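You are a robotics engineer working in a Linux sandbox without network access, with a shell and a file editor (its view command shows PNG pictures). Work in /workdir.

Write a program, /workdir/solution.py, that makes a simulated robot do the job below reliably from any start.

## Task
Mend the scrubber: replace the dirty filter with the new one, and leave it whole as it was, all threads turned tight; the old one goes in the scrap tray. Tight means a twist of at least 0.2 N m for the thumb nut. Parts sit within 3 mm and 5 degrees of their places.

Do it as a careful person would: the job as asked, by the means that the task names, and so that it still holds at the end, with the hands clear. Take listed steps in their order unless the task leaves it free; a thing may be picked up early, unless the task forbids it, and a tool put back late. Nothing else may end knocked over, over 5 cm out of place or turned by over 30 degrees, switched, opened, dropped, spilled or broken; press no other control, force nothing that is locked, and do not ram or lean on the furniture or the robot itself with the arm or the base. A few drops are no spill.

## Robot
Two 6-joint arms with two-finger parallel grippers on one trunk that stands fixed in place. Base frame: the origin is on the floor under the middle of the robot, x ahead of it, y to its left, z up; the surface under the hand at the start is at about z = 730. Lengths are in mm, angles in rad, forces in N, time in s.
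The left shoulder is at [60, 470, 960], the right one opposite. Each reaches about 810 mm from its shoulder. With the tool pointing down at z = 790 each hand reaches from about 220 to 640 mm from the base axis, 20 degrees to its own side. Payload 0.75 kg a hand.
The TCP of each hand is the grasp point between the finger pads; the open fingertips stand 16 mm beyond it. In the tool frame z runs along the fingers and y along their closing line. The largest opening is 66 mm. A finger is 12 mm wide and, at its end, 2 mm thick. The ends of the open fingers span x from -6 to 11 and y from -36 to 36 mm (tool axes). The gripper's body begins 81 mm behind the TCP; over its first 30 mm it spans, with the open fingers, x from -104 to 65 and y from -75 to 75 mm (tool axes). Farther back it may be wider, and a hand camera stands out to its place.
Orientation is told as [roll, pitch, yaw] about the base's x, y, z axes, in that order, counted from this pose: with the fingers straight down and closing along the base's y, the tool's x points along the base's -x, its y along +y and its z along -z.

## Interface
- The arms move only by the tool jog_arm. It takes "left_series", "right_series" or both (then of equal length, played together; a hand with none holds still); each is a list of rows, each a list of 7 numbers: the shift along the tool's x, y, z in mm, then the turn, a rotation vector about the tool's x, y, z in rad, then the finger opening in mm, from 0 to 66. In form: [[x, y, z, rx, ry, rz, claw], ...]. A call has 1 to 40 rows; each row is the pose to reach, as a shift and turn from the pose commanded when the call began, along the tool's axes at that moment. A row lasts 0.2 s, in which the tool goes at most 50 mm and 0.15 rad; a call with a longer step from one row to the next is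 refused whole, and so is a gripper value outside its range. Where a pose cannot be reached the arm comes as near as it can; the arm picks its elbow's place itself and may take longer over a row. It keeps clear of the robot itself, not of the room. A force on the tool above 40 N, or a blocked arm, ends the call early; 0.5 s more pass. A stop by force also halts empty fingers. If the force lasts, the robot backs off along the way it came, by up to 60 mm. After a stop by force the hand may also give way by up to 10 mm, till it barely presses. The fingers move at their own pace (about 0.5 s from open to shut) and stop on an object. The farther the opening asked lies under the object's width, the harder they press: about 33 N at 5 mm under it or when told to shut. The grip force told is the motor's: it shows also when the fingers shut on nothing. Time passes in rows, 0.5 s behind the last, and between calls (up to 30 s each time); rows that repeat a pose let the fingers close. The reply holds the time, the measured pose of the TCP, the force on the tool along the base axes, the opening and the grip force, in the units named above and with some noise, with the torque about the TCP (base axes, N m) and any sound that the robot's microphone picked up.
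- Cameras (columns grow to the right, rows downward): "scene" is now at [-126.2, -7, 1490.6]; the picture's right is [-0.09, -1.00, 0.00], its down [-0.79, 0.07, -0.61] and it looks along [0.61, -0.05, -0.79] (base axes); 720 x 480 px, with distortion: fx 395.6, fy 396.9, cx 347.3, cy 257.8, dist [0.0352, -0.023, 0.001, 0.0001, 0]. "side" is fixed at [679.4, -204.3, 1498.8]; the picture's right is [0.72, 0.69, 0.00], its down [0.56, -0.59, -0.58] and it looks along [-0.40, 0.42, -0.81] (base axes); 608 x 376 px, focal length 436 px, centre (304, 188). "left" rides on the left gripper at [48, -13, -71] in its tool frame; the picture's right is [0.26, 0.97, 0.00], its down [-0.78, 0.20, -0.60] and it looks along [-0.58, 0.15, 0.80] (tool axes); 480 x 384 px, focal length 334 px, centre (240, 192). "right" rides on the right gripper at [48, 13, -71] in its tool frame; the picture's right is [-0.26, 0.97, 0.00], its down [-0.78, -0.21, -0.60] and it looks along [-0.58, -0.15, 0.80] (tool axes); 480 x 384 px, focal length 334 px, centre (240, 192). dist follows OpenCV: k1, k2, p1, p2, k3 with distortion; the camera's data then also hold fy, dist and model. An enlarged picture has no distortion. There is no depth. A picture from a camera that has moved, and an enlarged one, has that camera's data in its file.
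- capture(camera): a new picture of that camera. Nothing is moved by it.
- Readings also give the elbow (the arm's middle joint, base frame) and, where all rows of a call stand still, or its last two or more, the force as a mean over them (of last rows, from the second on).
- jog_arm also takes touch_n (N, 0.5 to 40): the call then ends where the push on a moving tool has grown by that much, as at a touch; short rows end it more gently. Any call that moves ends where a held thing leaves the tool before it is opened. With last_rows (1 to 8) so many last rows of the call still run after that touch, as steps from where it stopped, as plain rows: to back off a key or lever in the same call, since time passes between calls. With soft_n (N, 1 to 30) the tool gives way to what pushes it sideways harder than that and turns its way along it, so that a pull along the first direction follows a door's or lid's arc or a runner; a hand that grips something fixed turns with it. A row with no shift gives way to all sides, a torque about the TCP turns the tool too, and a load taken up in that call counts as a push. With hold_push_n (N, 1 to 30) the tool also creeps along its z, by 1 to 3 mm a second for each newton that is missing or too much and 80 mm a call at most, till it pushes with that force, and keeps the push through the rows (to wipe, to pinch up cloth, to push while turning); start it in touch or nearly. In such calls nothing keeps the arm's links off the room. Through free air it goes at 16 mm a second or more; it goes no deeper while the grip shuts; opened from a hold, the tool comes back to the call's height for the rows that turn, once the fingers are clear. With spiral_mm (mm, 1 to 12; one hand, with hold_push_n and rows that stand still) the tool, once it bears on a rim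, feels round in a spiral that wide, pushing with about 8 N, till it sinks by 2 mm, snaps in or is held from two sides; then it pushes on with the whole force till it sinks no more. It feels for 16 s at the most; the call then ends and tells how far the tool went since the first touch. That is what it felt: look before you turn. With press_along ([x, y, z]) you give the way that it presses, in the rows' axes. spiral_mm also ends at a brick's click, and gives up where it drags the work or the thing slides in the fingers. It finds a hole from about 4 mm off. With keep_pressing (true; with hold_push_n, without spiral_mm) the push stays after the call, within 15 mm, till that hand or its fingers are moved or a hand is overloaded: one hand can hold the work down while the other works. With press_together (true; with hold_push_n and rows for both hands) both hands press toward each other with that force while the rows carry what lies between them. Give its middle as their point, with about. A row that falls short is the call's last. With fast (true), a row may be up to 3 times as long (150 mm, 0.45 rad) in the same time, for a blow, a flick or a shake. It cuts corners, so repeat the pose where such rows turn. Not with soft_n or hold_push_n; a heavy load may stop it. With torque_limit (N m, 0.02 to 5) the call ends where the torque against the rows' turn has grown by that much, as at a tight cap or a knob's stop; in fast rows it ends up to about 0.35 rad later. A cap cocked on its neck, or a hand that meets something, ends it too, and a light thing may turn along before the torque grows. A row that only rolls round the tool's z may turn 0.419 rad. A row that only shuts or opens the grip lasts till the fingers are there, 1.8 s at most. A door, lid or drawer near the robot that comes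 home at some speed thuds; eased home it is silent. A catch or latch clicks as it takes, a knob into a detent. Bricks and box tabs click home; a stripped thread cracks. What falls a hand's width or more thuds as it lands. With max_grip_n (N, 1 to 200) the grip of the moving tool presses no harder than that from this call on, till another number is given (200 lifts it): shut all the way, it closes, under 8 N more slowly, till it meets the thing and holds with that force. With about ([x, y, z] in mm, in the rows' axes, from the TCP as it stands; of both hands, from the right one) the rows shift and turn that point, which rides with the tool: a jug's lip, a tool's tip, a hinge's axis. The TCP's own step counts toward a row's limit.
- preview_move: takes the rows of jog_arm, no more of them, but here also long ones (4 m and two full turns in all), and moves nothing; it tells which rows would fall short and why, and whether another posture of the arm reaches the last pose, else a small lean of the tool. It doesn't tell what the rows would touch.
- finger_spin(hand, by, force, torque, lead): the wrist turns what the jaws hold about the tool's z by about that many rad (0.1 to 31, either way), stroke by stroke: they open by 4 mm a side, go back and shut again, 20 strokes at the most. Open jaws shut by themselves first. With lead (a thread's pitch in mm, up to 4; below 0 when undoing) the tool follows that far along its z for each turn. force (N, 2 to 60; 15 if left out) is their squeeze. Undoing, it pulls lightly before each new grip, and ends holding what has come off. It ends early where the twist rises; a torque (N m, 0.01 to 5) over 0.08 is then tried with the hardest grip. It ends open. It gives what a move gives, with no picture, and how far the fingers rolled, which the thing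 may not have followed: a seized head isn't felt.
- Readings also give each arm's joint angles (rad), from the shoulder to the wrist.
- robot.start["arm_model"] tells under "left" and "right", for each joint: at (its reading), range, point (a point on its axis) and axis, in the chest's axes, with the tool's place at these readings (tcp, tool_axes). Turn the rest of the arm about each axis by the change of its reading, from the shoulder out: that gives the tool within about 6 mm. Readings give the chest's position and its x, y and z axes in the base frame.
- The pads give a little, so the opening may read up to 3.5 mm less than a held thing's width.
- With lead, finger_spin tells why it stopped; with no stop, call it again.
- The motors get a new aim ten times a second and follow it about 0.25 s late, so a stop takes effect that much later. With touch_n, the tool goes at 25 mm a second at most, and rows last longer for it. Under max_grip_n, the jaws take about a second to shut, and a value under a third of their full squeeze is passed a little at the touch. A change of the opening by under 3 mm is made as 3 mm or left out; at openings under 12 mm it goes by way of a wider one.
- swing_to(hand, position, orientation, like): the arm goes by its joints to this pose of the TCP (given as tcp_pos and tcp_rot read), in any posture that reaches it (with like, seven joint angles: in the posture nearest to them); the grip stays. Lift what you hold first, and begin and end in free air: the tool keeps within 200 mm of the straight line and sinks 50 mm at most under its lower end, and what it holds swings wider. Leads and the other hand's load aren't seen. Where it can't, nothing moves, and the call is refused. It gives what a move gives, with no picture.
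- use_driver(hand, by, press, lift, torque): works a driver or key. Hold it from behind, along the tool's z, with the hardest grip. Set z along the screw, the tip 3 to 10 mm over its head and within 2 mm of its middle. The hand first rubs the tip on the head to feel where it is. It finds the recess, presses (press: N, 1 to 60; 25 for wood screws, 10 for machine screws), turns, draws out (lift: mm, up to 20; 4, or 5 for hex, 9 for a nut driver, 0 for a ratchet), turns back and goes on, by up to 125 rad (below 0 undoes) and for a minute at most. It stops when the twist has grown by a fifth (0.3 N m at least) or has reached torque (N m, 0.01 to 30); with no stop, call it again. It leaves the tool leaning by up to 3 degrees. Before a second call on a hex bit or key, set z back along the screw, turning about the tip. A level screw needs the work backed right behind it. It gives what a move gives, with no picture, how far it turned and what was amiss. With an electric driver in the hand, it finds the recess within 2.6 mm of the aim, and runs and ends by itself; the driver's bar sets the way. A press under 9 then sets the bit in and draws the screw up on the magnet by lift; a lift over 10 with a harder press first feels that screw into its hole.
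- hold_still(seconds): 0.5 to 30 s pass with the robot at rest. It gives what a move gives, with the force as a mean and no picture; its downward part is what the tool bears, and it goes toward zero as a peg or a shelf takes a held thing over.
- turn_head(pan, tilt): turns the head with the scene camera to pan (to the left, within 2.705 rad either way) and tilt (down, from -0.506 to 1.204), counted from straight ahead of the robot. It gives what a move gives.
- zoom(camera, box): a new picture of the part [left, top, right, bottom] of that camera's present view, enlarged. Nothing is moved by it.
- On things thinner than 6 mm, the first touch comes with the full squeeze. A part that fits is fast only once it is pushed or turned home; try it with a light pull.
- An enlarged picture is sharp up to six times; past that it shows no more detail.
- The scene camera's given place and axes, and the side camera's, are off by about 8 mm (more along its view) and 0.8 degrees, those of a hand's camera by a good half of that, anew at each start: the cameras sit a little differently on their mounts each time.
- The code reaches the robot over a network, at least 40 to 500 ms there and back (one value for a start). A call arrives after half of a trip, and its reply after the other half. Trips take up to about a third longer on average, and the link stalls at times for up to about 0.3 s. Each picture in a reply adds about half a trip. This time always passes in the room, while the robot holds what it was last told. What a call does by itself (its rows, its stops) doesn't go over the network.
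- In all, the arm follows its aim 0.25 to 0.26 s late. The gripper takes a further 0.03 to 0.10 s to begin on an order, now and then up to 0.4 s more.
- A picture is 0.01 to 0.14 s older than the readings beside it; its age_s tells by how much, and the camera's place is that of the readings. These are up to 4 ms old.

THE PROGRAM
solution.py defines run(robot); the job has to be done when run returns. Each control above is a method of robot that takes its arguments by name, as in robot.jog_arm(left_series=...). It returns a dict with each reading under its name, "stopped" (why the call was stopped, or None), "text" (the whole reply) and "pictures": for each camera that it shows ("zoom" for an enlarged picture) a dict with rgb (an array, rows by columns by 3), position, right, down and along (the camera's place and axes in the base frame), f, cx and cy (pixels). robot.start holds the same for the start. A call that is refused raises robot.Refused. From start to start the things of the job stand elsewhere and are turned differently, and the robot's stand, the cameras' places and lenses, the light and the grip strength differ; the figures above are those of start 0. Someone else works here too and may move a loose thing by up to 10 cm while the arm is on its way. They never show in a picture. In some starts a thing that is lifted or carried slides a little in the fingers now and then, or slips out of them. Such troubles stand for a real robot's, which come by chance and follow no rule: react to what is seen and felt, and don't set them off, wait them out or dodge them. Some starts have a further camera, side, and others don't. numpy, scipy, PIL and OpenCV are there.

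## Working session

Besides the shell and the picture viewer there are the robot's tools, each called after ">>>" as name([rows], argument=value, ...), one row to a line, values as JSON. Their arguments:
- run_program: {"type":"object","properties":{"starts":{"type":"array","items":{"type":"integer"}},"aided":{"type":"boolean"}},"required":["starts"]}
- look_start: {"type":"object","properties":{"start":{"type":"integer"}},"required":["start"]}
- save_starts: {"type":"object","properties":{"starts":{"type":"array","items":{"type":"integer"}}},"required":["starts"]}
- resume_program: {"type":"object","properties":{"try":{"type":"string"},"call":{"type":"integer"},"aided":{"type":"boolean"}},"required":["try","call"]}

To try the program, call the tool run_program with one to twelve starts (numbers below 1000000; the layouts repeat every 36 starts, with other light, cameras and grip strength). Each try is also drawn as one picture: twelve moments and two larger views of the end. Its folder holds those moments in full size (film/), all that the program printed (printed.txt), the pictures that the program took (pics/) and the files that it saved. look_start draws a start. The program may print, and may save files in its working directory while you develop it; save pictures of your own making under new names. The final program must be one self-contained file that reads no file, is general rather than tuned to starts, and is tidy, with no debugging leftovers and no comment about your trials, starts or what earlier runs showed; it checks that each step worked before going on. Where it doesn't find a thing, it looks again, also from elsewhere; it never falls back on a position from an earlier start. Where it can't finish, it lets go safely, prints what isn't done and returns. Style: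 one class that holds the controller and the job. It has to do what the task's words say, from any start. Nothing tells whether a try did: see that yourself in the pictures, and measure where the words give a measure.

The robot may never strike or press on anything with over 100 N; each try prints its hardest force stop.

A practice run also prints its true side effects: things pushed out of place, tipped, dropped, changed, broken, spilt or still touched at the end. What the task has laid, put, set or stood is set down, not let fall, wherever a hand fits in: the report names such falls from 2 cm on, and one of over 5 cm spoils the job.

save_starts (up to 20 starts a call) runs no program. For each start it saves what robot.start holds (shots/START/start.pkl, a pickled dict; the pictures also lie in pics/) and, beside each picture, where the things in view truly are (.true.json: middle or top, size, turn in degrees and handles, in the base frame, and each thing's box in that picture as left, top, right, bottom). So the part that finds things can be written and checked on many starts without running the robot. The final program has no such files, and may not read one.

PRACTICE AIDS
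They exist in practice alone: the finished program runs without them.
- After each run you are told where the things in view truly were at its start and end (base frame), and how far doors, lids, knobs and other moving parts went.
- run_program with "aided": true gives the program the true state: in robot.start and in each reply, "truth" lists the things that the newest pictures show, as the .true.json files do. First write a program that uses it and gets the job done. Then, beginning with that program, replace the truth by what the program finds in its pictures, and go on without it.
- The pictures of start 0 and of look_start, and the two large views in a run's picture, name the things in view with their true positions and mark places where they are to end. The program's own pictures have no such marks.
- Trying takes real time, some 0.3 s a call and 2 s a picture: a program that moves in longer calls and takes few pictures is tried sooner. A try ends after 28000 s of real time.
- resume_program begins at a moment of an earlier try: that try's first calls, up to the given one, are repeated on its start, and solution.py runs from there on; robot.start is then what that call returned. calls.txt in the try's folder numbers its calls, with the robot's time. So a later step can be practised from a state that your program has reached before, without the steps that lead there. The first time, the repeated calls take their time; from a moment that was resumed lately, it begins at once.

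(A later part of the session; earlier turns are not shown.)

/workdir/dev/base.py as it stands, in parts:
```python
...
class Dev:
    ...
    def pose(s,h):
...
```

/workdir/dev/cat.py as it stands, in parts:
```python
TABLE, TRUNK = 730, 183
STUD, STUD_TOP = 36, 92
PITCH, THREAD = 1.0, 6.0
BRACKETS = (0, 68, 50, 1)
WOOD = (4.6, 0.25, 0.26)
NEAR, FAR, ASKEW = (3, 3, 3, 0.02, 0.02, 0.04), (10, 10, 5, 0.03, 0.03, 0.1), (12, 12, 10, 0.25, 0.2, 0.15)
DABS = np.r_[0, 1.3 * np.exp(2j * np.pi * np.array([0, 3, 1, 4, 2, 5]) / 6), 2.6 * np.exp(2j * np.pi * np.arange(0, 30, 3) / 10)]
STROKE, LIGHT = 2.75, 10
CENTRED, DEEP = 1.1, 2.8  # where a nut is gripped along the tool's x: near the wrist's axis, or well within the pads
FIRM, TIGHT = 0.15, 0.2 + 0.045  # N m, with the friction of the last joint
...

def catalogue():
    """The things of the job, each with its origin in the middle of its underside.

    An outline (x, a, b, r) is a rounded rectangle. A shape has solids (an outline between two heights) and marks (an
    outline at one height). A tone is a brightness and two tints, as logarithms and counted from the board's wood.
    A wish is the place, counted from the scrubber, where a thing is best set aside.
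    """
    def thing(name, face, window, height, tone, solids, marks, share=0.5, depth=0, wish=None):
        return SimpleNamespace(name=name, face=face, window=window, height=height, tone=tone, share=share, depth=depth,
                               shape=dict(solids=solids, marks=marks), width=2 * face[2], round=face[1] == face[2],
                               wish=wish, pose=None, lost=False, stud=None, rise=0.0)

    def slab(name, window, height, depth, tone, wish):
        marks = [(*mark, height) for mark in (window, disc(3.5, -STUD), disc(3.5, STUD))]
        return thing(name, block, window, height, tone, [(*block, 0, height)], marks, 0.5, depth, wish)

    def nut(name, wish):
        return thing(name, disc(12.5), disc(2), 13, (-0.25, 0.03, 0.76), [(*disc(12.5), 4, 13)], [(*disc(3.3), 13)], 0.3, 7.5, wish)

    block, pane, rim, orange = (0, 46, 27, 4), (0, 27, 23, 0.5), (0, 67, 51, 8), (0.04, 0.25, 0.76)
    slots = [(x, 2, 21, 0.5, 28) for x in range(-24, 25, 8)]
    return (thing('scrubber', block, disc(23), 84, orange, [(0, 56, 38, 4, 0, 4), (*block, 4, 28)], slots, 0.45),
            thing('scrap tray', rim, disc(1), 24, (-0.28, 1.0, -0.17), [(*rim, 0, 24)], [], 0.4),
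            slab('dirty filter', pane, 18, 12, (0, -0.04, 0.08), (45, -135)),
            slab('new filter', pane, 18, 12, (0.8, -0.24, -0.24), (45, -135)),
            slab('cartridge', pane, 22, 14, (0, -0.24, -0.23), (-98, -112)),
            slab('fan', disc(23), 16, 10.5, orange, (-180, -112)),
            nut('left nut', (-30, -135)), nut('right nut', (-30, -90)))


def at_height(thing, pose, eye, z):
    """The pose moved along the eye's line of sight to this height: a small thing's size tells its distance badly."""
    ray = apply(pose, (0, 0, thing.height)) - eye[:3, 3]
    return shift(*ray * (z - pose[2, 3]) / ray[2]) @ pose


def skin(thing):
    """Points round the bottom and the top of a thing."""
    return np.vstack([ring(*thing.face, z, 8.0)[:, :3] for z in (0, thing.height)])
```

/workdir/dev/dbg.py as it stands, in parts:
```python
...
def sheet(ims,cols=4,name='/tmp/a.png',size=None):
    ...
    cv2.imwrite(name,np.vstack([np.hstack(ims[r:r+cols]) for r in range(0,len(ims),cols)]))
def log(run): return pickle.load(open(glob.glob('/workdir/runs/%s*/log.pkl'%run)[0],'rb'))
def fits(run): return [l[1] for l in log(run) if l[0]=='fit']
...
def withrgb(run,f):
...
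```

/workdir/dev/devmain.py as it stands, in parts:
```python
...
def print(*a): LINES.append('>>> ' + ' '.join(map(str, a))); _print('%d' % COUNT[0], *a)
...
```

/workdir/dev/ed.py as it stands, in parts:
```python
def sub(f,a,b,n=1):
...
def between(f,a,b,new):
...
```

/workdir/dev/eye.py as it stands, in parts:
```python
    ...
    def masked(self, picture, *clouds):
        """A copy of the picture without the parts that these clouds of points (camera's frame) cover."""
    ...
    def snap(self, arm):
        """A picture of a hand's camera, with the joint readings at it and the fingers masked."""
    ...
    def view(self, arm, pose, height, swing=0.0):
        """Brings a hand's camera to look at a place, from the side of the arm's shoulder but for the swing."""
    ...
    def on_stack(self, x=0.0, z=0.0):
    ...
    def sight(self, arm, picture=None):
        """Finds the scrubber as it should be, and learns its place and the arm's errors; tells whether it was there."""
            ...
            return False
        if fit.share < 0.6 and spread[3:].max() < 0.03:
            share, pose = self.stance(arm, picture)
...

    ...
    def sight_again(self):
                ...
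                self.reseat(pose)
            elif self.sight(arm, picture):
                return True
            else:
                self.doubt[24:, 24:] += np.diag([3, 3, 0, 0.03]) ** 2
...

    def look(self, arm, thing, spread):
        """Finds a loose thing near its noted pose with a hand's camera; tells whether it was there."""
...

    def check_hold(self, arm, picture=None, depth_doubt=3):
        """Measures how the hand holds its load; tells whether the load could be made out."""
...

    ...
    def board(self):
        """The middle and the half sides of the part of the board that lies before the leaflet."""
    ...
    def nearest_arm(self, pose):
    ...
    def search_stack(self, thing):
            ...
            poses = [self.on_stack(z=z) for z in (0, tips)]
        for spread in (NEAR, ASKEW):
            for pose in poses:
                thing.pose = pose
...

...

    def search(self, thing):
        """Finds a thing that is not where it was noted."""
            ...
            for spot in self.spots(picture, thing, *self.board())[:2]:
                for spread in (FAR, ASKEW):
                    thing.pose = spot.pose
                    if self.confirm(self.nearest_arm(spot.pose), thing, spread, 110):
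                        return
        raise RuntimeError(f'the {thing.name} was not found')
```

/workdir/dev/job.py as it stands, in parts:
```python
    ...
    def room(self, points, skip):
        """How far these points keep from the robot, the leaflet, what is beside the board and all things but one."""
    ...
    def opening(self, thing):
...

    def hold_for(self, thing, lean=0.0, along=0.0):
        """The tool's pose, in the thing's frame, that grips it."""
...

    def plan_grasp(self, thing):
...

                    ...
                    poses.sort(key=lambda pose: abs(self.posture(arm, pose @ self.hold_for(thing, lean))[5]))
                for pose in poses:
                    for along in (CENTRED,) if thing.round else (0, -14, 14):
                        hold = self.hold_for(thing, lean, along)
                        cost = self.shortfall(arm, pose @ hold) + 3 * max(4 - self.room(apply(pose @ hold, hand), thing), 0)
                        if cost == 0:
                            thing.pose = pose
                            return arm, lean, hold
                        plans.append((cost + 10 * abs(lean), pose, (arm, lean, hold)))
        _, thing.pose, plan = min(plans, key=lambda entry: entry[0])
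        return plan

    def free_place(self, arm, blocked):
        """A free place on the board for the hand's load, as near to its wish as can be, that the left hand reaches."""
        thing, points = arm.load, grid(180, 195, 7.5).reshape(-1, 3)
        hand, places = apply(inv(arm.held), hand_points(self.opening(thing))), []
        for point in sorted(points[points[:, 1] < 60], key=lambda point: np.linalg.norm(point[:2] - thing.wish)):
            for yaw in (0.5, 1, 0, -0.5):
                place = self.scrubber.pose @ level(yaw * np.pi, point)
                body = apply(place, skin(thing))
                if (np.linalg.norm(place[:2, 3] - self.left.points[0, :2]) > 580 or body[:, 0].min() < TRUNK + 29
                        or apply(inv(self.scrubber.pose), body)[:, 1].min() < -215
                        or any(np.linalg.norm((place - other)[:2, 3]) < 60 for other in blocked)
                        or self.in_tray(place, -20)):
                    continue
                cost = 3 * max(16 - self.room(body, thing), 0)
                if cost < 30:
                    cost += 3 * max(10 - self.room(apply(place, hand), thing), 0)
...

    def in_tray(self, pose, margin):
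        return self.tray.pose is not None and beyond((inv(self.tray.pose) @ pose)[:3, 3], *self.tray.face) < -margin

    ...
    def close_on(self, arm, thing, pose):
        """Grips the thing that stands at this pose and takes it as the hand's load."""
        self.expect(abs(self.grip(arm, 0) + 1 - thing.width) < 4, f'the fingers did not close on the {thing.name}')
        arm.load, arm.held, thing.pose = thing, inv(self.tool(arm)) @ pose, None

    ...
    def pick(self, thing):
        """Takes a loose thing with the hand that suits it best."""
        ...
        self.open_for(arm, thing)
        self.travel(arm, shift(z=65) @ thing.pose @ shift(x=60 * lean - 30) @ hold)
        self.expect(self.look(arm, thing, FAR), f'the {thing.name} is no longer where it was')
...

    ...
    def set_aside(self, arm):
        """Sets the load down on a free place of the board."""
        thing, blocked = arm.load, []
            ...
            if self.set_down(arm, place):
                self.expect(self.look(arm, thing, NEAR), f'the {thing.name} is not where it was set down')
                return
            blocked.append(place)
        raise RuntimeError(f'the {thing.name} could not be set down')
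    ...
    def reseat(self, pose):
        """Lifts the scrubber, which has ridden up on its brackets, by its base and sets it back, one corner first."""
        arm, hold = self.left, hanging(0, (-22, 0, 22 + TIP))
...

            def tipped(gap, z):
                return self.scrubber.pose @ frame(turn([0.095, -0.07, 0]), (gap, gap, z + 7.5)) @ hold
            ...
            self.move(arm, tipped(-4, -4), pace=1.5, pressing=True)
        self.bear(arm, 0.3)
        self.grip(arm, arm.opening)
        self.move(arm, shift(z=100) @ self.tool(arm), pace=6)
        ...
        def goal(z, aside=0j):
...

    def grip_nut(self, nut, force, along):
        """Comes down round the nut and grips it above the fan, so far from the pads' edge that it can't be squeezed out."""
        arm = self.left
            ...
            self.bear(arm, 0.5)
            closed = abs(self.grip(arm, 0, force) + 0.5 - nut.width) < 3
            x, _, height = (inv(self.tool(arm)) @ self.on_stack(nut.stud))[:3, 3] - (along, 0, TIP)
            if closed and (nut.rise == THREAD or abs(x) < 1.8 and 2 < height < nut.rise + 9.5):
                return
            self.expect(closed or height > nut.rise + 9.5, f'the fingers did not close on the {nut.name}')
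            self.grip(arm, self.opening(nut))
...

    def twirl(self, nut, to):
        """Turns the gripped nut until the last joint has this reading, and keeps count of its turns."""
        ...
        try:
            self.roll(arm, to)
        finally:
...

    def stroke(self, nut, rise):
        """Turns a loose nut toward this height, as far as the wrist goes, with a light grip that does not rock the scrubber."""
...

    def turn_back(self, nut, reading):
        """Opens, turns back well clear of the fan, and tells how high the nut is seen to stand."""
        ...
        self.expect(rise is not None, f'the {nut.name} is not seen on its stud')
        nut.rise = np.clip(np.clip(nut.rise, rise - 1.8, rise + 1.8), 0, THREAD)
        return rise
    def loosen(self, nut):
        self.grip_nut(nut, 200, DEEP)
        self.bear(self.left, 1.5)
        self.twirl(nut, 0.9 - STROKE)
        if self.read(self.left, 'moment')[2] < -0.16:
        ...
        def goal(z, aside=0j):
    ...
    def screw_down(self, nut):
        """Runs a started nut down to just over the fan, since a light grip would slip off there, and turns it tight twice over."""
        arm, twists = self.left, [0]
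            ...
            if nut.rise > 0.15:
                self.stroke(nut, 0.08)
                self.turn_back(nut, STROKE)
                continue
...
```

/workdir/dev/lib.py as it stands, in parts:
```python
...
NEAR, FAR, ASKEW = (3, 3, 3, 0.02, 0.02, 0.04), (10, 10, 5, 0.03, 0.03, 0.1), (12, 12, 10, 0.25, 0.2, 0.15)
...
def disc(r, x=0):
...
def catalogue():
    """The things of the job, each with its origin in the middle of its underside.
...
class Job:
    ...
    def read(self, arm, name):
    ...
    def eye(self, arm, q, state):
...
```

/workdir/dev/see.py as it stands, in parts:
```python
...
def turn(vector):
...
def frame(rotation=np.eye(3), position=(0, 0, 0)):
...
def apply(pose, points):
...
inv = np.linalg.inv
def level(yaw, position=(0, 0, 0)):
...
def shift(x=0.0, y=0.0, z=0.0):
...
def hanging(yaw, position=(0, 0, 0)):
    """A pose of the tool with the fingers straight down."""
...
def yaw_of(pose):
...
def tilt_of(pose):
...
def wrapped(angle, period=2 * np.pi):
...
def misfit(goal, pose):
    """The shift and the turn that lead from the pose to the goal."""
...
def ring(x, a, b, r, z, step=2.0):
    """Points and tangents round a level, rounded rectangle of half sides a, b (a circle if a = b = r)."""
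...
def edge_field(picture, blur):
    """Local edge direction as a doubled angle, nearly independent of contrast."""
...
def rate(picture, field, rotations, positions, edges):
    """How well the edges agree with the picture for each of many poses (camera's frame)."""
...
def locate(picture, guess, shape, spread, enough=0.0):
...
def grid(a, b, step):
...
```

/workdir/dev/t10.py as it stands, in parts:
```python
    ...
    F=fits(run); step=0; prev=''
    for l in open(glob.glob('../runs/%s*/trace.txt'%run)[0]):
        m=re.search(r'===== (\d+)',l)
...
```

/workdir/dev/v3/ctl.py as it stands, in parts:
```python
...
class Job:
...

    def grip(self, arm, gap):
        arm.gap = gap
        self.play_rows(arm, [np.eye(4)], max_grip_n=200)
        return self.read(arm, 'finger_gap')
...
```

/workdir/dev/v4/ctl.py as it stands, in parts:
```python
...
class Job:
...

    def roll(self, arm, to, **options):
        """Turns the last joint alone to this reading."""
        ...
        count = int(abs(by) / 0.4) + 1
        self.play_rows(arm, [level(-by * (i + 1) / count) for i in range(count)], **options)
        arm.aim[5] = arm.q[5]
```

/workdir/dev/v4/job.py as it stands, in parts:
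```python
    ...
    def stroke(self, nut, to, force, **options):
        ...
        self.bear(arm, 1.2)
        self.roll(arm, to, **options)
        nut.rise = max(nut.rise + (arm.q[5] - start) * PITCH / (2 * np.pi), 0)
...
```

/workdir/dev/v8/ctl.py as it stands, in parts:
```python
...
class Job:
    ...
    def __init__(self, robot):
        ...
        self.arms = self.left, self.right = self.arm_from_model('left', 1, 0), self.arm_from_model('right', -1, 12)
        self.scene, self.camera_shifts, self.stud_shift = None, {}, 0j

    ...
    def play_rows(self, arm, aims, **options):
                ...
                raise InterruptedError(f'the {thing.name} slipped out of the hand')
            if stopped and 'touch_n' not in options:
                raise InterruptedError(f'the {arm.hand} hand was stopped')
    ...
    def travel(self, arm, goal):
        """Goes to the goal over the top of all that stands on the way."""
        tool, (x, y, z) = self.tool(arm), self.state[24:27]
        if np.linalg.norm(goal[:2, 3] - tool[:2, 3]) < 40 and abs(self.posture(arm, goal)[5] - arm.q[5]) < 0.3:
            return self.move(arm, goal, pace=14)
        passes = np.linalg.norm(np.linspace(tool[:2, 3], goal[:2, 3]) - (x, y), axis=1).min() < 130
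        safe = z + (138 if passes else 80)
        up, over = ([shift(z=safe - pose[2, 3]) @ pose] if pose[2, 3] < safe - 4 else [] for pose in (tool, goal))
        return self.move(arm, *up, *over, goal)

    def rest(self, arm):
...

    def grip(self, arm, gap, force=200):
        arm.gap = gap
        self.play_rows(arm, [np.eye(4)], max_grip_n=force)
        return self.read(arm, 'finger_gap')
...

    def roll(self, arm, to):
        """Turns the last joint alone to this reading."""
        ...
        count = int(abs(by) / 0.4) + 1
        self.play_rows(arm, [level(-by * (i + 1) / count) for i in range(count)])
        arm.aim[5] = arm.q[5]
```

View /tmp/a.png

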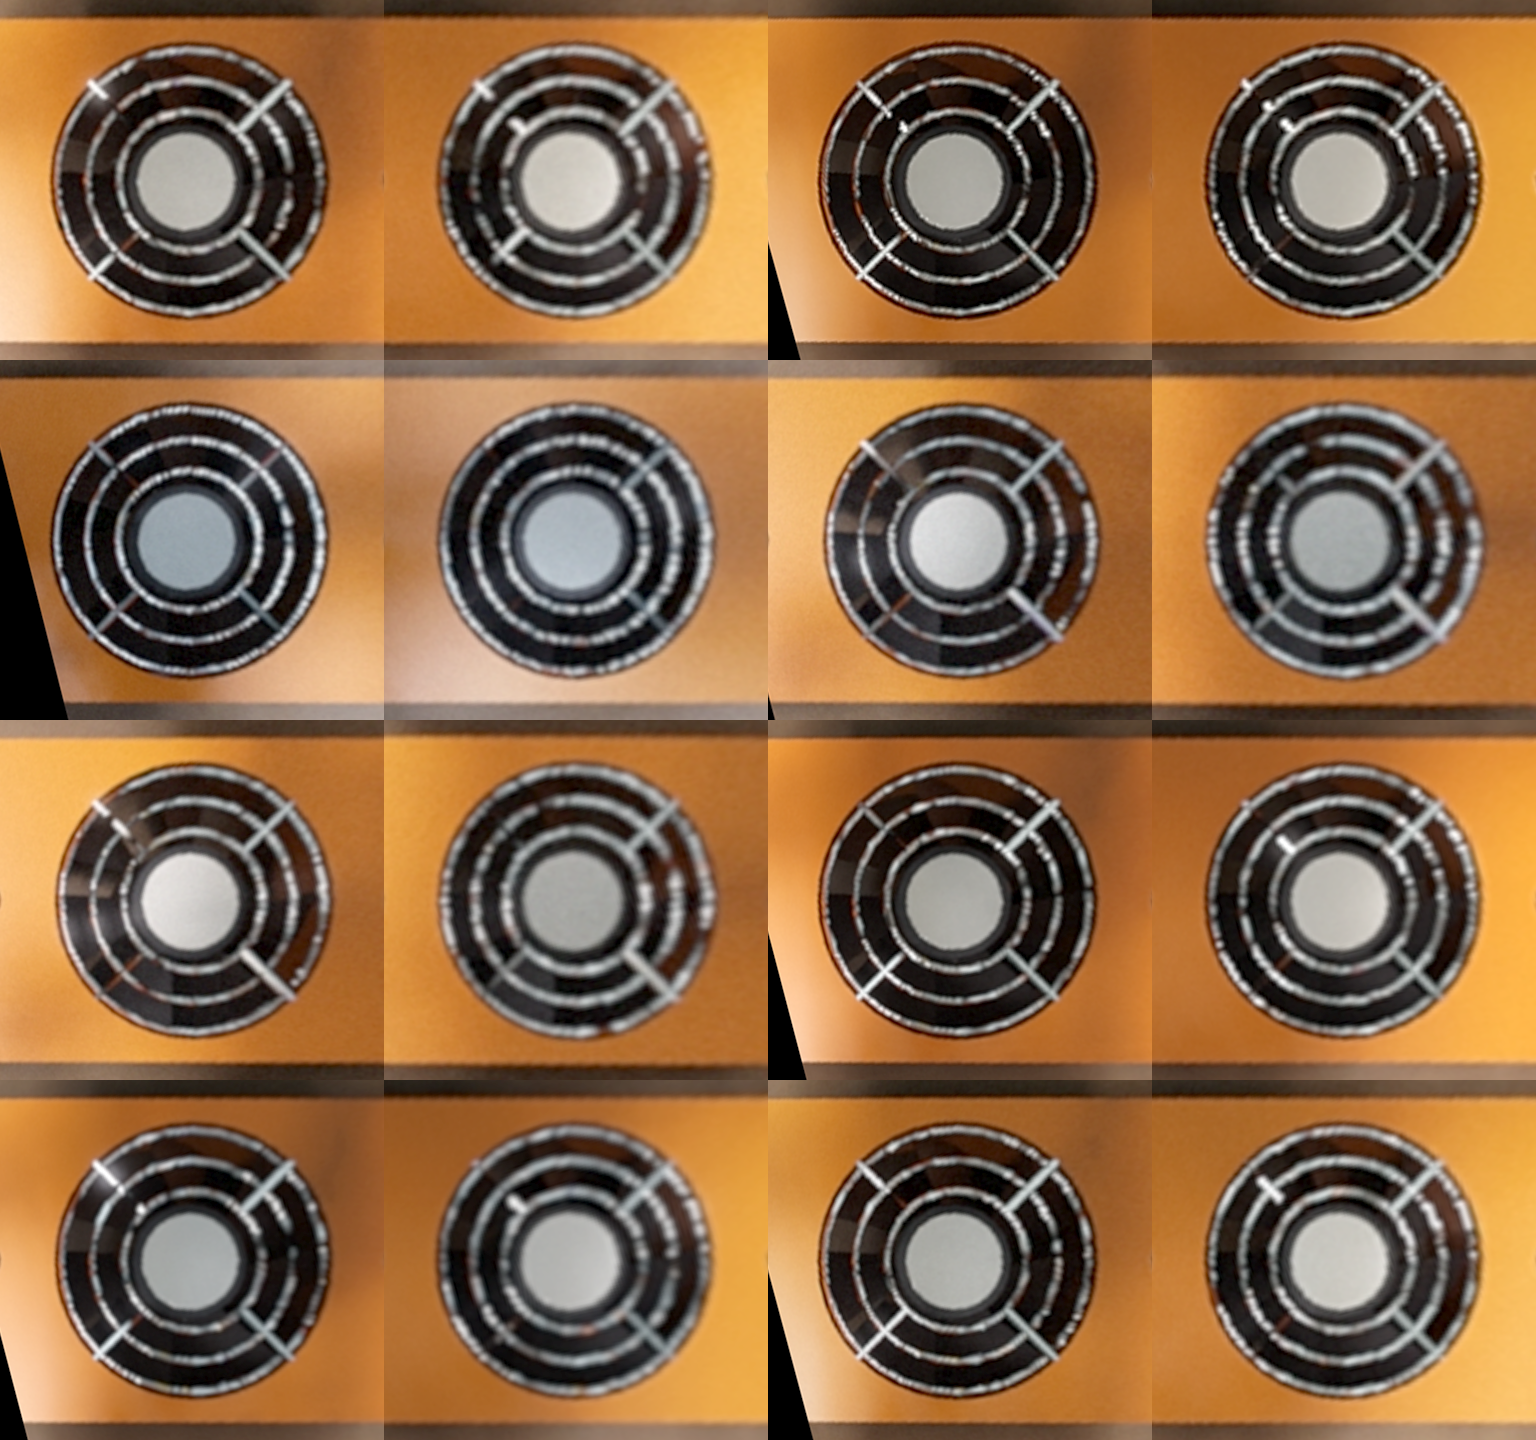

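```bash
cd /workdir/dev; python - <<'E'
from dbg import *
import json,os
fan=catalogue()[5]
ims=[]
fs=sorted(glob.glob('/workdir/runs/020_start72/pics/*_left.png'),key=lambda g:int(os.path.basename(g).split('_')[0]))
print([os.path.basename(g)[:3] for g in fs if int(os.path.basename(g).split('_')[0])>575])
sel=[g for g in fs if int(os.path.basename(g).split('_')[0])>575][:24]
for g in sel:
    im=cv2.resize(cv2.imread(g),(320,256)); cv2.putText(im,os.path.basename(g),(5,20),0,.6,(0,255,255),2); ims.append(im)
sheet(ims,6)
E
```

```text
['579', '581', '583', '585', '594', '597', '605', '607', '609', '617', '628', '637', '648', '664', '675', '686', '700', '710', '720', '730', '732', '734', '736', '738', '740', '742', '744', '746', '748', '751', '754', '756', '759', '761', '763', '765', '767']
```

View /tmp/a.png

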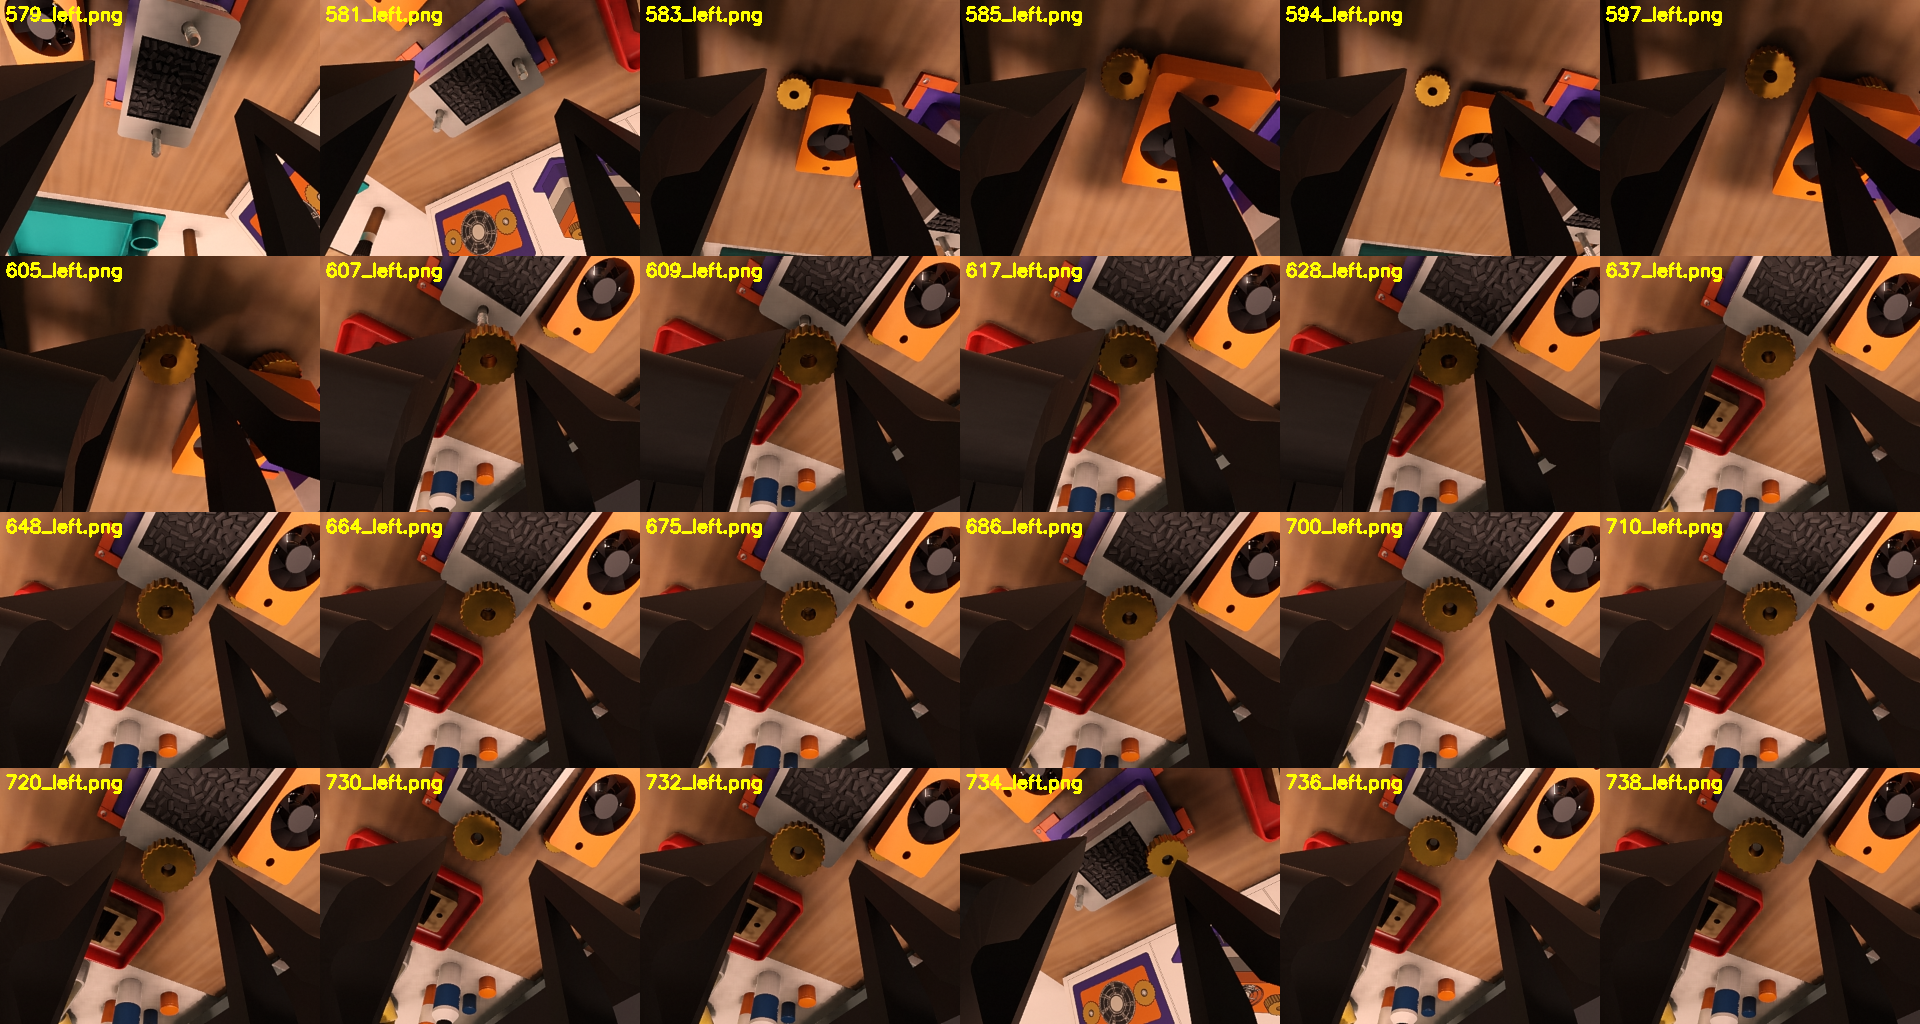

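```bash
cd /workdir/dev; cat > t12.py <<'E'
from dbg import *
import re,sys,os
def rr(p,pose,r,z,b=1.0): return rate(p,edge_field(p,b),pose[None,:3,:3],pose[None,:3,3],ring(*disc(r),z,1.0))[0]
full=dict(solids=[(*disc(12.5),4,13),(*disc(6.5),0,4)],marks=[(*disc(3.3),13),(*disc(3.3),0)])
flip=shift(z=8.5)@frame(turn([0,np.pi,0]))@shift(z=-8.5)
for run in sys.argv[1:]:
  for d in sorted(glob.glob('/workdir/runs/%s*'%run)):
    name=os.path.basename(d); t=open(d+'/trace.txt').read(); F=fits(name); out=[]
    for m in re.finditer(r'look \w+ (\w+ nut) True #(\d+)',t):
        i=int(m[2]); f=F[i]; p=withrgb(name,f); pose=f['fit']['pose']; sp=(3,3,3,0.02,0.02,0.001)
        a=locate(p,pose,full,sp).share; b=locate(p,pose@flip,full,sp).share
        out.append('#%d d%.0f %.2f %+.2f r%.2f'%(i,np.linalg.norm(pose[:3,3]),a,b-a,rr(p,pose,6.5,17)))
    print(name,' | '.join(out))
    out=[]
    for m in re.finditer(r'look \w+ fan True #(\d+)',t):
        i=int(m[1]); f=F[i]; p=withrgb(name,f); pose=f['fit']['pose']
        out.append('#%d d%.0f r%.2f'%(i,np.linalg.norm(pose[:3,3]),rr(p,pose,16.7,16.5,1.5)))
    print('   fan',' | '.join(out))
E
python t12.py 030_start150 030_start148 030_start143 030_start144 030_start149
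```

```text
030_start150 #42 d139 0.54 -0.25 r-0.01 | #71 d133 0.58 -0.29 r-0.00 | #125 d179 0.83 -0.35 r0.07 | #126 d129 0.59 -0.27 r-0.02 | #160 d181 0.80 -0.34 r0.04 | #161 d128 0.58 -0.25 r0.01 | #166 d167 0.29 -0.08 r0.01 | #167 d164 0.31 -0.07 r0.14 | #183 d198 0.66 +0.09 r0.49 | #184 d203 0.69 +0.09 r0.46 | #185 d177 0.58 +0.02 r0.30 | #186 d128 0.44 +0.03 r0.39 | #192 d170 0.46 -0.06 r0.10 | #193 d168 0.44 -0.04 r0.42 | #199 d168 0.44 -0.10 r-0.07 | #200 d170 0.40 +0.04 r0.42 | #206 d167 0.38 -0.03 r-0.07 | #207 d171 0.44 +0.02 r0.23 | #208 d166 0.42 -0.04 r0.18 | #209 d130 0.44 -0.06 r0.10 | #217 d169 0.39 -0.06 r0.14 | #218 d169 0.41 -0.00 r0.11
   fan #82 d137 r0.65 | #119 d177 r0.68 | #120 d129 r0.64
030_start148 #40 d130 0.47 -0.23 r-0.01 | #90 d160 0.69 -0.32 r0.10 | #91 d161 0.68 -0.30 r0.06 | #92 d170 0.75 -0.32 r0.10 | #93 d124 0.61 -0.27 r-0.03 | #101 d130 0.54 -0.27 r-0.00 | #168 d171 0.75 -0.31 r0.07 | #169 d121 0.50 -0.23 r-0.01 | #213 d173 0.77 -0.32 r0.05 | #214 d119 0.46 -0.21 r0.00
   fan #112 d129 r0.66 | #162 d171 r0.69 | #163 d122 r0.68
030_start143 #41 d141 0.55 -0.25 r-0.00 | #70 d145 0.58 -0.25 r0.02 | #128 d188 0.83 -0.34 r0.09 | #129 d136 0.63 -0.29 r0.03 | #169 d188 0.81 -0.33 r0.11 | #170 d134 0.60 -0.27 r-0.03
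   fan #81 d147 r0.64 | #122 d186 r0.63 | #123 d135 r0.62
030_start144 #41 d135 0.59 -0.24 r-0.01 | #70 d133 0.57 -0.27 r0.00 | #121 d178 0.77 -0.33 r0.10 | #122 d127 0.44 -0.15 r-0.09 | #156 d178 0.78 -0.32 r0.10 | #157 d125 0.52 -0.20 r0.06
   fan #81 d137 r0.63 | #114 d175 r0.65 | #115 d127 r0.62
030_start149 #41 d131 0.47 -0.24 r0.00 | #72 d131 0.50 -0.25 r0.00 | #133 d179 0.78 -0.33 r0.09 | #134 d125 0.55 -0.28 r0.01 | #169 d182 0.79 -0.33 r0.10 | #170 d126 0.54 -0.27 r-0.01
   fan #83 d134 r0.58 | #125 d179 r0.68 | #126 d127 r0.62
```

```bash
cd /workdir/dev; cat > t13.py <<'E'
from dbg import *
name='030_start150'; F=fits(name)
flip=shift(z=8.5)@frame(turn([0,np.pi,0]))@shift(z=-8.5)
P={i:withrgb(name,F[i]) for i in (183,184,185,186,192,193,200,207,208)}
for rb in (6,6.25,6.5,6.75,7):
  for z0 in (0,0.5,1):
    full=dict(solids=[(*disc(12.5),4,13),(*disc(rb),z0,4)],marks=[(*disc(3.3),13),(*disc(3.3),z0)])
    print(rb,z0,np.array([locate(P[i],F[i]['fit']['pose']@flip,full,(3,3,3,0.02,0.02,0.001)).share for i in (183,184,185,186)]))
full=dict(solids=[(*disc(12.5),4,13),(*disc(6.5),0,4)],marks=[(*disc(3.3),13),(*disc(3.3),0)])
for i in P:
    out=[]
    for fl in (np.eye(4),flip):
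        for sp in (FAR,ASKEW,(12,12,10,0.3,0.3,0.1)):
            f=locate(P[i],F[i]['fit']['pose']@fl,full,(*sp[:5],0.001),0.6); w=P[i]['eye']@f.pose
            out.append('%.2f t%3.0f'%(f.share,np.degrees(tilt_of(w))))
    print(i,' | '.join(out),apply(w,(0,0,6.5)))
E
python t13.py
```

```text
6 0 [0.7  0.7  0.59 0.42]
6 0.5 [0.68 0.71 0.6  0.47]
6 1 [0.67 0.7  0.58 0.5 ]
6.25 0 [0.75 0.76 0.59 0.45]
6.25 0.5 [0.75 0.75 0.6  0.45]
6.25 1 [0.72 0.72 0.58 0.48]
6.5 0 [0.75 0.78 0.61 0.47]
6.5 0.5 [0.75 0.77 0.63 0.51]
6.5 1 [0.73 0.73 0.61 0.51]
6.75 0 [0.7  0.75 0.62 0.53]
6.75 0.5 [0.69 0.74 0.64 0.58]
6.75 1 [0.68 0.71 0.64 0.6 ]
7 0 [0.68 0.68 0.61 0.48]
7 0.5 [0.65 0.68 0.62 0.54]
7 1 [0.64 0.67 0.62 0.58]
183 0.65 t  1 | 0.65 t  1 | 0.65 t  1 | 0.75 t179 | 0.76 t179 | 0.76 t179 [364.61   4.39 743.48]
184 0.69 t  0 | 0.69 t  0 | 0.69 t  0 | 0.78 t180 | 0.79 t180 | 0.78 t180 [363.85   4.96 743.76]
185 0.58 t  1 | 0.59 t  1 | 0.59 t  1 | 0.61 t180 | 0.61 t180 | 0.61 t180 [363.71   4.97 744.67]
186 0.44 t  1 | 0.45 t  2 | 0.44 t  2 | 0.51 t179 | 0.52 t178 | 0.52 t178 [363.51   5.25 746.82]
192 0.46 t  0 | 0.68 t 22 | 0.65 t 17 | 0.39 t180 | 0.57 t169 | 0.70 t156 [418.89   1.2  833.64]
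193 0.43 t  0 | 0.53 t 12 | 0.61 t 19 | 0.40 t179 | 0.56 t156 | 0.54 t154 [419.37   2.37 832.66]
200 0.48 t  1 | 0.52 t  7 | 0.51 t 18 | 0.45 t179 | 0.53 t151 | 0.48 t150 [411.46  22.63 852.41]
207 0.44 t  0 | 0.58 t 19 | 0.59 t 19 | 0.48 t179 | 0.52 t173 | 0.51 t170 [410.33  23.47 852.15]
208 0.43 t  1 | 0.52 t 13 | 0.58 t 20 | 0.55 t179 | 0.49 t164 | 0.49 t164 [414.49  37.84 853.53]
```

```bash
cd /workdir/dev; cat > e11.py <<'E'
from ed import *
# ---- catalogue
between('cat.py',"def catalogue():","def at_height",'''def catalogue():
    """The things of the job, each with its origin in the middle of its underside.

    An outline (x, a, b, r) is a rounded rectangle. A shape has solids (an outline between two heights) and marks (an
    outline at one height). A tone is a brightness and two tints, as logarithms and counted from the board's wood.
    A wish is the place, counted from the scrubber, where a thing is best set aside. A telltale is a ring that only one
    face has: the fan's grille, a nut's boss.
    """
    def thing(name, face, window, height, tone, solids, marks, share=0.5, depth=0, wish=None, telltale=None):
        return SimpleNamespace(name=name, face=face, window=window, height=height, tone=tone, share=share, depth=depth,
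                               shape=dict(solids=solids, marks=marks), width=2 * face[2], round=face[1] == face[2],
                               wish=wish, telltale=telltale, pose=None, lost=False, stud=None, rise=0.0)

    def slab(name, window, height, depth, tone, wish, telltale=None):
        marks = [(*mark, z) for mark in (window, disc(3.5, -STUD), disc(3.5, STUD)) for z in (0, height)]
        return thing(name, block, window, height, tone, [(*block, 0, height)], marks, 0.5, depth, wish, telltale)

    def nut(name, wish):
        return thing(name, disc(12.5), disc(2), 13, (-0.25, 0.03, 0.76), [(*disc(12.5), 4, 13), (*disc(6.6), 0.4, 4)],
                     [(*disc(3.3), z) for z in (0.4, 13)], 0.3, 7.5, wish, (*disc(6.6), 0.4))

    block, pane, rim, orange = (0, 46, 27, 4), (0, 27, 23, 0.5), (0, 67, 51, 8), (0.04, 0.25, 0.76)
    slots = [(x, 2, 21, 0.5, 28) for x in range(-24, 25, 8)]
    return (thing('scrubber', block, disc(23), 84, orange, [(0, *FLANGE, 4, 0, 4), (*block, 4, 28)], slots, 0.45),
            thing('scrap tray', rim, disc(1), 24, (-0.28, 1.0, -0.17), [(*rim, 0, 24)], [], 0.4),
            slab('dirty filter', pane, 18, 12, (0, -0.04, 0.08), (45, -135)),
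            slab('new filter', pane, 18, 12, (0.8, -0.24, -0.24), (45, -135)),
            slab('cartridge', pane, 22, 14, (0, -0.24, -0.23), (-98, -112)),
            slab('fan', disc(23), 16, 10.5, orange, (-180, -112), (*disc(16.7), 16.5)),
            nut('left nut', (-30, -135)), nut('right nut', (-30, -90)))


def quarters_of(pose):
    """0 for a thing that is about upright, 1 on edge, 2 on its back."""
    return round(tilt_of(pose) / (np.pi / 2))


def lying(thing, quarters):
    """The pose of a thing that rests on the origin after so many quarter turns about its y axis."""
    middle = thing.face[1] if quarters == 1 else thing.height / 2
    return frame(turn([0, quarters * np.pi / 2, 0]), (0, 0, middle)) @ shift(z=-thing.height / 2)


def telltale_merit(picture, pose, thing):
    """What a thing's telltale says for this pose (camera's frame): above zero if it shows as it should, below if not."""
    if not thing.telltale or (thing.telltale[4] - thing.height / 2) * inv(pose)[2, 3] < 0:
        return 0.0
    return rate(picture, edge_field(picture, 1.2), pose[None, :3, :3], pose[None, :3, 3], ring(*thing.telltale, 1.0))[0] / 2 - 0.15


''')
sub('cat.py',"BRACKETS = (0, 68, 50, 1)\n","FLANGE, BRACKETS = (56, 38), (0, 68, 50, 1)\n")
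sub('cat.py',"(12, 12, 10, 0.25, 0.2, 0.15)","(12, 12, 8, 0.25, 0.25, 0.15)")
sub('cat.py',"STROKE, LIGHT = 2.75, 10\n","STROKE = 2.75\nSLANT = 0.68  # the lean of a hand that begins a quarter turn of its load\n")
sub('cat.py',"CENTRED, DEEP = 1.1, 2.8","CENTRED, DEEP = 1.5, 2.8")

# ---- eyes
between('eye.py',"    def look(self","    def check_hold",'''    def look(self, arm, thing, *spreads):
        """Finds a loose thing near its noted pose with a hand's camera; tells whether it was there. A lost one may be overturned."""
        picture, fits = self.snap(arm), []
        if thing is self.tray and self.old.pose is not None:
            picture = self.masked(picture, apply(inv(picture['eye']) @ self.old.pose, skin(self.old)))
        share, unsure = max(thing.share, 0.45 * thing.lost), bool(thing.lost and thing.telltale)
        for pose in (thing.pose, thing.pose @ lying(thing, 2))[:1 + unsure]:
            guess, rest = inv(picture['eye']) @ pose, lying(thing, quarters_of(pose))
            for spread in spreads:
                spread = (*spread[:5], 0.001 if thing.round else spread[5])
                fit = locate(picture, guess, thing.shape, spread, share + 0.1)
                if (fit.share > share and np.square(misfit(inv(guess) @ fit.pose, np.eye(4)) / spread)[:5].sum() < 22
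                        and (thing is self.tray or quarters_of(pose) == 1 or has_colour(picture, fit.pose @ inv(rest), thing))):
                    merit = fit.share - 0.2 * spread[3] + unsure * telltale_merit(picture, fit.pose, thing)
                    fits.append((merit, picture['eye'] @ fit.pose @ inv(rest), rest))
        thing.lost = not fits
        if fits:
            _, place, rest = max(fits, key=lambda entry: entry[0])
            if tilt_of(place) < 0.04:
                place = level(yaw_of(place), place[:3, 3])
            if thing.round and abs(place[2, 3] - self.state[26]) < 5 and not self.in_tray(place, 0):
                place = at_height(thing, place, picture['eye'], (place[2, 3] + 2 * self.state[26]) / 3)
            thing.pose = place @ rest
        return not thing.lost

''')
between('eye.py',"        for spread in (NEAR, ASKEW):\n            for pose in poses:","    def search(self",'''        for pose in poses:
            thing.pose = pose
            if not self.confirm(arm, thing, 160):
                continue
            x, y, z = (inv(self.on_stack()) @ thing.pose)[:3, 3]
            if z < -6:
                thing.lost = True
                continue
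            if thing.round and np.hypot(abs(x) - STUD, y) < 7 and z < THREAD + 3 and tilt_of(thing.pose) < 0.15:
                thing.pose, thing.stud, thing.rise = None, int(np.sign(x)) * STUD, THREAD if z > THREAD - 1.5 else max(z - 1, 0)
            elif not thing.round and np.hypot(x, y) < 4 and z < 4:
                thing.pose = None
                self.layers.append(thing)
            return True
        return False

    def confirm(self, arm, thing, height):
        """Whether a lost thing is seen near its noted pose from two sides."""
        for swing, spread in ((0, FAR), (1.0, NEAR)):
            self.view(arm, thing.pose, height, swing)
            thing.lost = True
            if not self.look(arm, thing, spread, ASKEW):
                return False
        return True

''')
sub('eye.py','''                for spread in (FAR, ASKEW):
                    thing.pose = spot.pose
                    if self.confirm(self.nearest_arm(spot.pose), thing, spread, 110):
                        return
''','''                thing.pose = spot.pose
                if self.confirm(self.nearest_arm(spot.pose), thing, 110):
                    return
''')
sub('eye.py',"        if fit.share < 0.6 and spread[3:].max() < 0.03:","        if fit.share < 0.6 and spread[3:].max() < 0.03 and not self.seat_checked:")
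sub('eye.py','''            elif self.sight(arm, picture):
                return True''','''            elif self.sight(arm, picture):
                self.seat_checked = True
                return True''')
# ---- control
sub('ctl.py',"self.scene, self.camera_shifts, self.stud_shift = None, {}, 0j","self.scene, self.camera_shifts, self.stud_shift, self.seat_checked = None, {}, 0j, False")
sub('ctl.py','''    def grip(self, arm, gap, force=200):
        arm.gap = gap
        self.play_rows(arm, [np.eye(4)], max_grip_n=force)''','''    def grip(self, arm, gap):
        arm.gap, self.seat_checked = gap, False
        self.play_rows(arm, [np.eye(4)])''')
sub('ctl.py',"if stopped and 'touch_n' not in options:","if stopped and not options:")
between('ctl.py',"        tool, (x, y, z) = self.tool(arm), self.state[24:27]","        up, over =",'''        tool, (x, y, z) = self.tool(arm), self.state[24:27]
        way = misfit(goal, tool)
        if np.linalg.norm(way[:2]) < 40 and np.linalg.norm(way[3:5]) < 0.5 and abs(self.posture(arm, goal)[5] - arm.q[5]) < 0.3:
            return self.move(arm, goal, pace=14)
        passes = np.linalg.norm(np.linspace(tool[:2, 3], goal[:2, 3]) - (x, y), axis=1).min() < 130
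        hangs = [(apply(pose @ arm.held, skin(arm.load))[:, 2].min() - pose[2, 3]) for pose in (tool, goal) if arm.load]
        safe = z + (114 if passes or max(tool[2, 2], goal[2, 2]) > -0.87 else 56) - min([-24] + hangs)
''')
sub('ctl.py','''    def roll(self, arm, to):''','''    def roll(self, arm, to, **options):''')
sub('ctl.py',"for i in range(count)])\n        arm.aim[5]","for i in range(count)], **options)\n        arm.aim[5]")

# ---- job
between('job.py',"    def hold_for(","    def in_tray",'''    def hold_for(self, thing, lean=0.0, along=0.0, quarters=0):
        """The tool's pose, in the thing's frame, that grips it as it lies; an overturned layer is taken by one end."""
        leaning = hanging(0) @ frame(turn([0, lean - quarters * np.pi / 2, 0]))
        if quarters:
            return shift(0 if thing.round else -34, 0, 7.5) @ leaning @ shift(-3, 0, 7.5 - 2.5 * quarters - TIP)
        return shift(along, 0, thing.height - thing.depth) @ leaning @ shift(0 if thing.round else -3, 0, -TIP)

    def plan_grasp(self, thing):
        """Chooses the arm, the lean and the hold for a loose thing, and turns its noted pose to face that hand.

        The scrubber's own layers keep their way round where they can. The right hand takes only what the left one can't.
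        """
        quarters = quarters_of(thing.pose)
        turns = [level(yaw) for yaw in np.arange(0, 1 if quarters == 1 else 6.2, np.pi / 8 if thing.round else np.pi)[::1 if quarters else thing.round + 1]]
        hand, plans = hand_points(self.opening(thing)), []
        ways = [(lean, arm) for lean in (SLANT,) * bool(quarters) + (0, 0.15, -0.15, 0.3, -0.3, 0.45, 0.6) for arm in self.arms]
        if self.reach_of(thing.pose) < 660:
            ways.sort(key=lambda way: way[1] is self.right)
        for lean, arm in ways:
            poses = [thing.pose @ turned for turned in turns]
            if thing not in (self.fan, self.cartridge):
                poses.sort(key=lambda pose: abs(self.posture(arm, pose @ self.hold_for(thing, lean, 0, quarters))[5]))
            for pose in poses:
                for along in (CENTRED,) if thing.round or quarters else (0, -14, 14):
                    hold = self.hold_for(thing, lean, along, quarters)
                    cost = self.shortfall(arm, pose @ hold) + 3 * max(4 - self.room(apply(pose @ hold, hand), thing), 0)
                    if cost == 0:
                        thing.pose = pose
                        return arm, lean, hold
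                    plans.append((cost + 10 * abs(lean), pose, (arm, lean, hold)))
        _, thing.pose, plan = min(plans, key=lambda entry: entry[0])
        return plan

    def reach_of(self, pose):
        return np.linalg.norm(pose[:2, 3] - self.left.points[0, :2])

    def free_place(self, arm, blocked):
        """A free place on the board for the hand's load, near to its wish and within the left hand's reach.

        An overturned load is set down as far toward upright as the hand can lean, with room for the next grip.
        """
        thing, points, hold = arm.load, grid(180, 195, 7.5).reshape(-1, 3), inv(arm.held)
        lean = wrapped(np.arctan2(-hold[0, 2], -hold[2, 2]) + 1) - 1
        quarters = int(np.clip(np.ceil((-1.0 - lean) / (np.pi / 2)), 0, 2))
        holds = [hold] + [self.hold_for(thing, SLANT, 0, quarters)] * bool(quarters)
        hands = np.vstack([apply(pose, hand_points(self.opening(thing))) for pose in holds])
        least, best = 900, None
        for away, *point in sorted((np.linalg.norm(point[:2] - thing.wish), *point) for point in points if point[1] < 60):
            for cost, yaw in enumerate((0.5, 1, 0, -0.5) + (0.25, 0.75, -0.25, -0.75) * (lean < -0.5)):
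                place = self.scrubber.pose @ level(yaw * np.pi, point) @ lying(thing, quarters)
                body, cost = apply(place, skin(thing)), cost + away + 4 * max(self.reach_of(place) - 580, 0)
                if (cost > least or self.reach_of(place) > 650 or body[:, 0].min() < TRUNK + 29
                        or apply(inv(self.scrubber.pose), body)[:, 1].min() < -215 or self.in_tray(place, -20)
                        or any(np.linalg.norm((place - other)[:2, 3]) < 60 for other in blocked)):
                    continue
                cost += 60 * max(16 - self.room(body, thing), 0)
                if cost < least:
                    cost += 60 * max(10 - self.room(apply(place, hands), thing), 0)
                if cost < least:
                    cost += 15 * sum(self.shortfall(arm, place @ pose) for pose in holds)
                if cost < least:
                    least, best = cost, place
            if away > least:
                break
        if best is None:
            raise RuntimeError(f'there is no room for the {thing.name}')
        return best

''')
sub('job.py',"self.travel(arm, shift(z=65) @ thing.pose @ shift(x=60 * lean - 30) @ hold)",
 "self.travel(arm, shift(*apply(level(yaw_of(thing.pose)), (60 * lean - 30, 0, 65))) @ thing.pose @ hold)")
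sub('job.py','''        """Sets the load down on a free place of the board."""''','''        """Sets the load down on a free place of the board; an overturned one is taken anew until it is upright."""''')
sub('job.py','''is not where it was set down')
                return
            blocked''','''is not where it was set down')
                return self.set_aside(self.pick(thing)) if quarters_of(thing.pose) else None
            blocked''')
between('job.py',"            def tipped(gap, z):","        self.bear(arm, 0.3)\n        self.grip(arm, arm.opening)",'''            def tipped(gap, z, angles=(0.095, -0.07, 0.025)):
                corner = shift(*FLANGE)
                return self.scrubber.pose @ inv(corner) @ frame(turn(angles), (gap, gap, z)) @ corner @ hold

            self.lift(arm, self.tool(arm)[2, 3] + 14)
            self.settle(arm, tipped(4, 12), 1.2, 3)
            self.dab(arm, tipped(4, 0), 4, 0.008)
            self.move(arm, tipped(-7, -4), tipped(-7, -4, (0.095, 0, 0.025)), tipped(-7, -4, (0.095, 0, -0.02)),
                      tipped(-6, -4, (0, 0, -0.01)), tipped(0, -3, (0, 0, 0)), pace=1.5, pressing=True)
''')
sub('job.py','''        """Lifts the scrubber, which has ridden up on its brackets, by its base and sets it back, one corner first."""''',
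 '''        """Lifts the scrubber, which has ridden up on its brackets, and sets it back: a corner, a long edge, then the rest."""''')
sub('job.py',"def grip_nut(self, nut, force, along):","def grip_nut(self, nut, along):")
sub('job.py','''"""Comes down round the nut and grips it above the fan, so far from the pads' edge that it can't be squeezed out."""''',
'''"""Comes down round the nut, grips it above the fan and well within the pads, and bears on it to keep the scrubber down."""''')
sub('job.py',"self.grip(arm, 0, force)","self.grip(arm, 0)")
sub('job.py',"2 < height < nut.rise + 9.5):\n                return\n","2 < height < nut.rise + 9.5):\n                return self.bear(arm, PRESS)\n")
sub('job.py',"def twirl(self, nut, to):","def twirl(self, nut, to, **options):")
sub('job.py',"self.roll(arm, to)","self.roll(arm, to, **options)")
between('job.py',"    def stroke(","    def turn_back",'''    def stroke(self, nut, rise, **options):
        """Turns a loose nut toward this height, as far as the wrist goes."""
        self.grip_nut(nut, CENTRED)
        self.twirl(nut, np.clip(self.left.q[5] + (rise - nut.rise) * 2 * np.pi / PITCH, -STROKE, STROKE), **options)

''')
sub('job.py',"rise - 1.8, rise + 1.8","rise - 2.6, rise + 2.6")
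sub('job.py',"        self.grip_nut(nut, 200, DEEP)\n        self.bear(self.left, 1.5)\n","        self.grip_nut(nut, DEEP)\n")
sub('job.py',"        self.grip_nut(nut, 200, DEEP)\n        self.bear(arm, 1.5)\n","        self.grip_nut(nut, DEEP)\n")
sub('job.py','''                self.stroke(nut, 0.08)
                self.turn_back''','''                self.stroke(nut, 0.08, **{'torque_limit': 0.12} if nut.rise < 2 else {})
                if self.reply['stopped']:
                    nut.rise = 0.0
                self.turn_back''')
sub('job.py','''"""Runs a started nut down to just over the fan, since a light grip would slip off there, and turns it tight twice over."""''','''"""Runs a started nut down to the fan and turns it tight twice over."""''')
sub('cat.py',"STROKE = 2.75\n","STROKE, PRESS = 2.75, 1.6\n")
E
cp see.py cat.py ctl.py eye.py job.py /tmp/; python e11.py && ./mk.sh m.py && time python t5.py
```

```text
Traceback (most recent call last):
  File "/workdir/dev/t5.py", line 20, in <module>
    for n in j.nuts: n.stud=None; out+=aside(j.left,n,j.hold_for(n))
                                       ~~~~~^^^^^^^^^^^^^^^^^^^^^^^^
  File "/workdir/dev/t5.py", line 14, in aside
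    th.pose=j.free_place(arm,[]); arm.load=None
            ~~~~~~~~~~~~^^^^^^^^
  File "/workdir/dev/lib.py", line 1059, in free_place
    for cost, yaw in enumerate((0.5, 1, 0, -0.5) + (0.25, 0.75, -0.25, -0.75) * (lean < -0.5)):
                                                   ~~~~~~~~~~~~~~~~~~~~~~~~~~~^~~~~~~~~~~~~~~
TypeError: can't multiply sequence by non-int of type 'numpy.bool'

real	0m0.497s
user	0m0.633s
sys	0m0.051s
```

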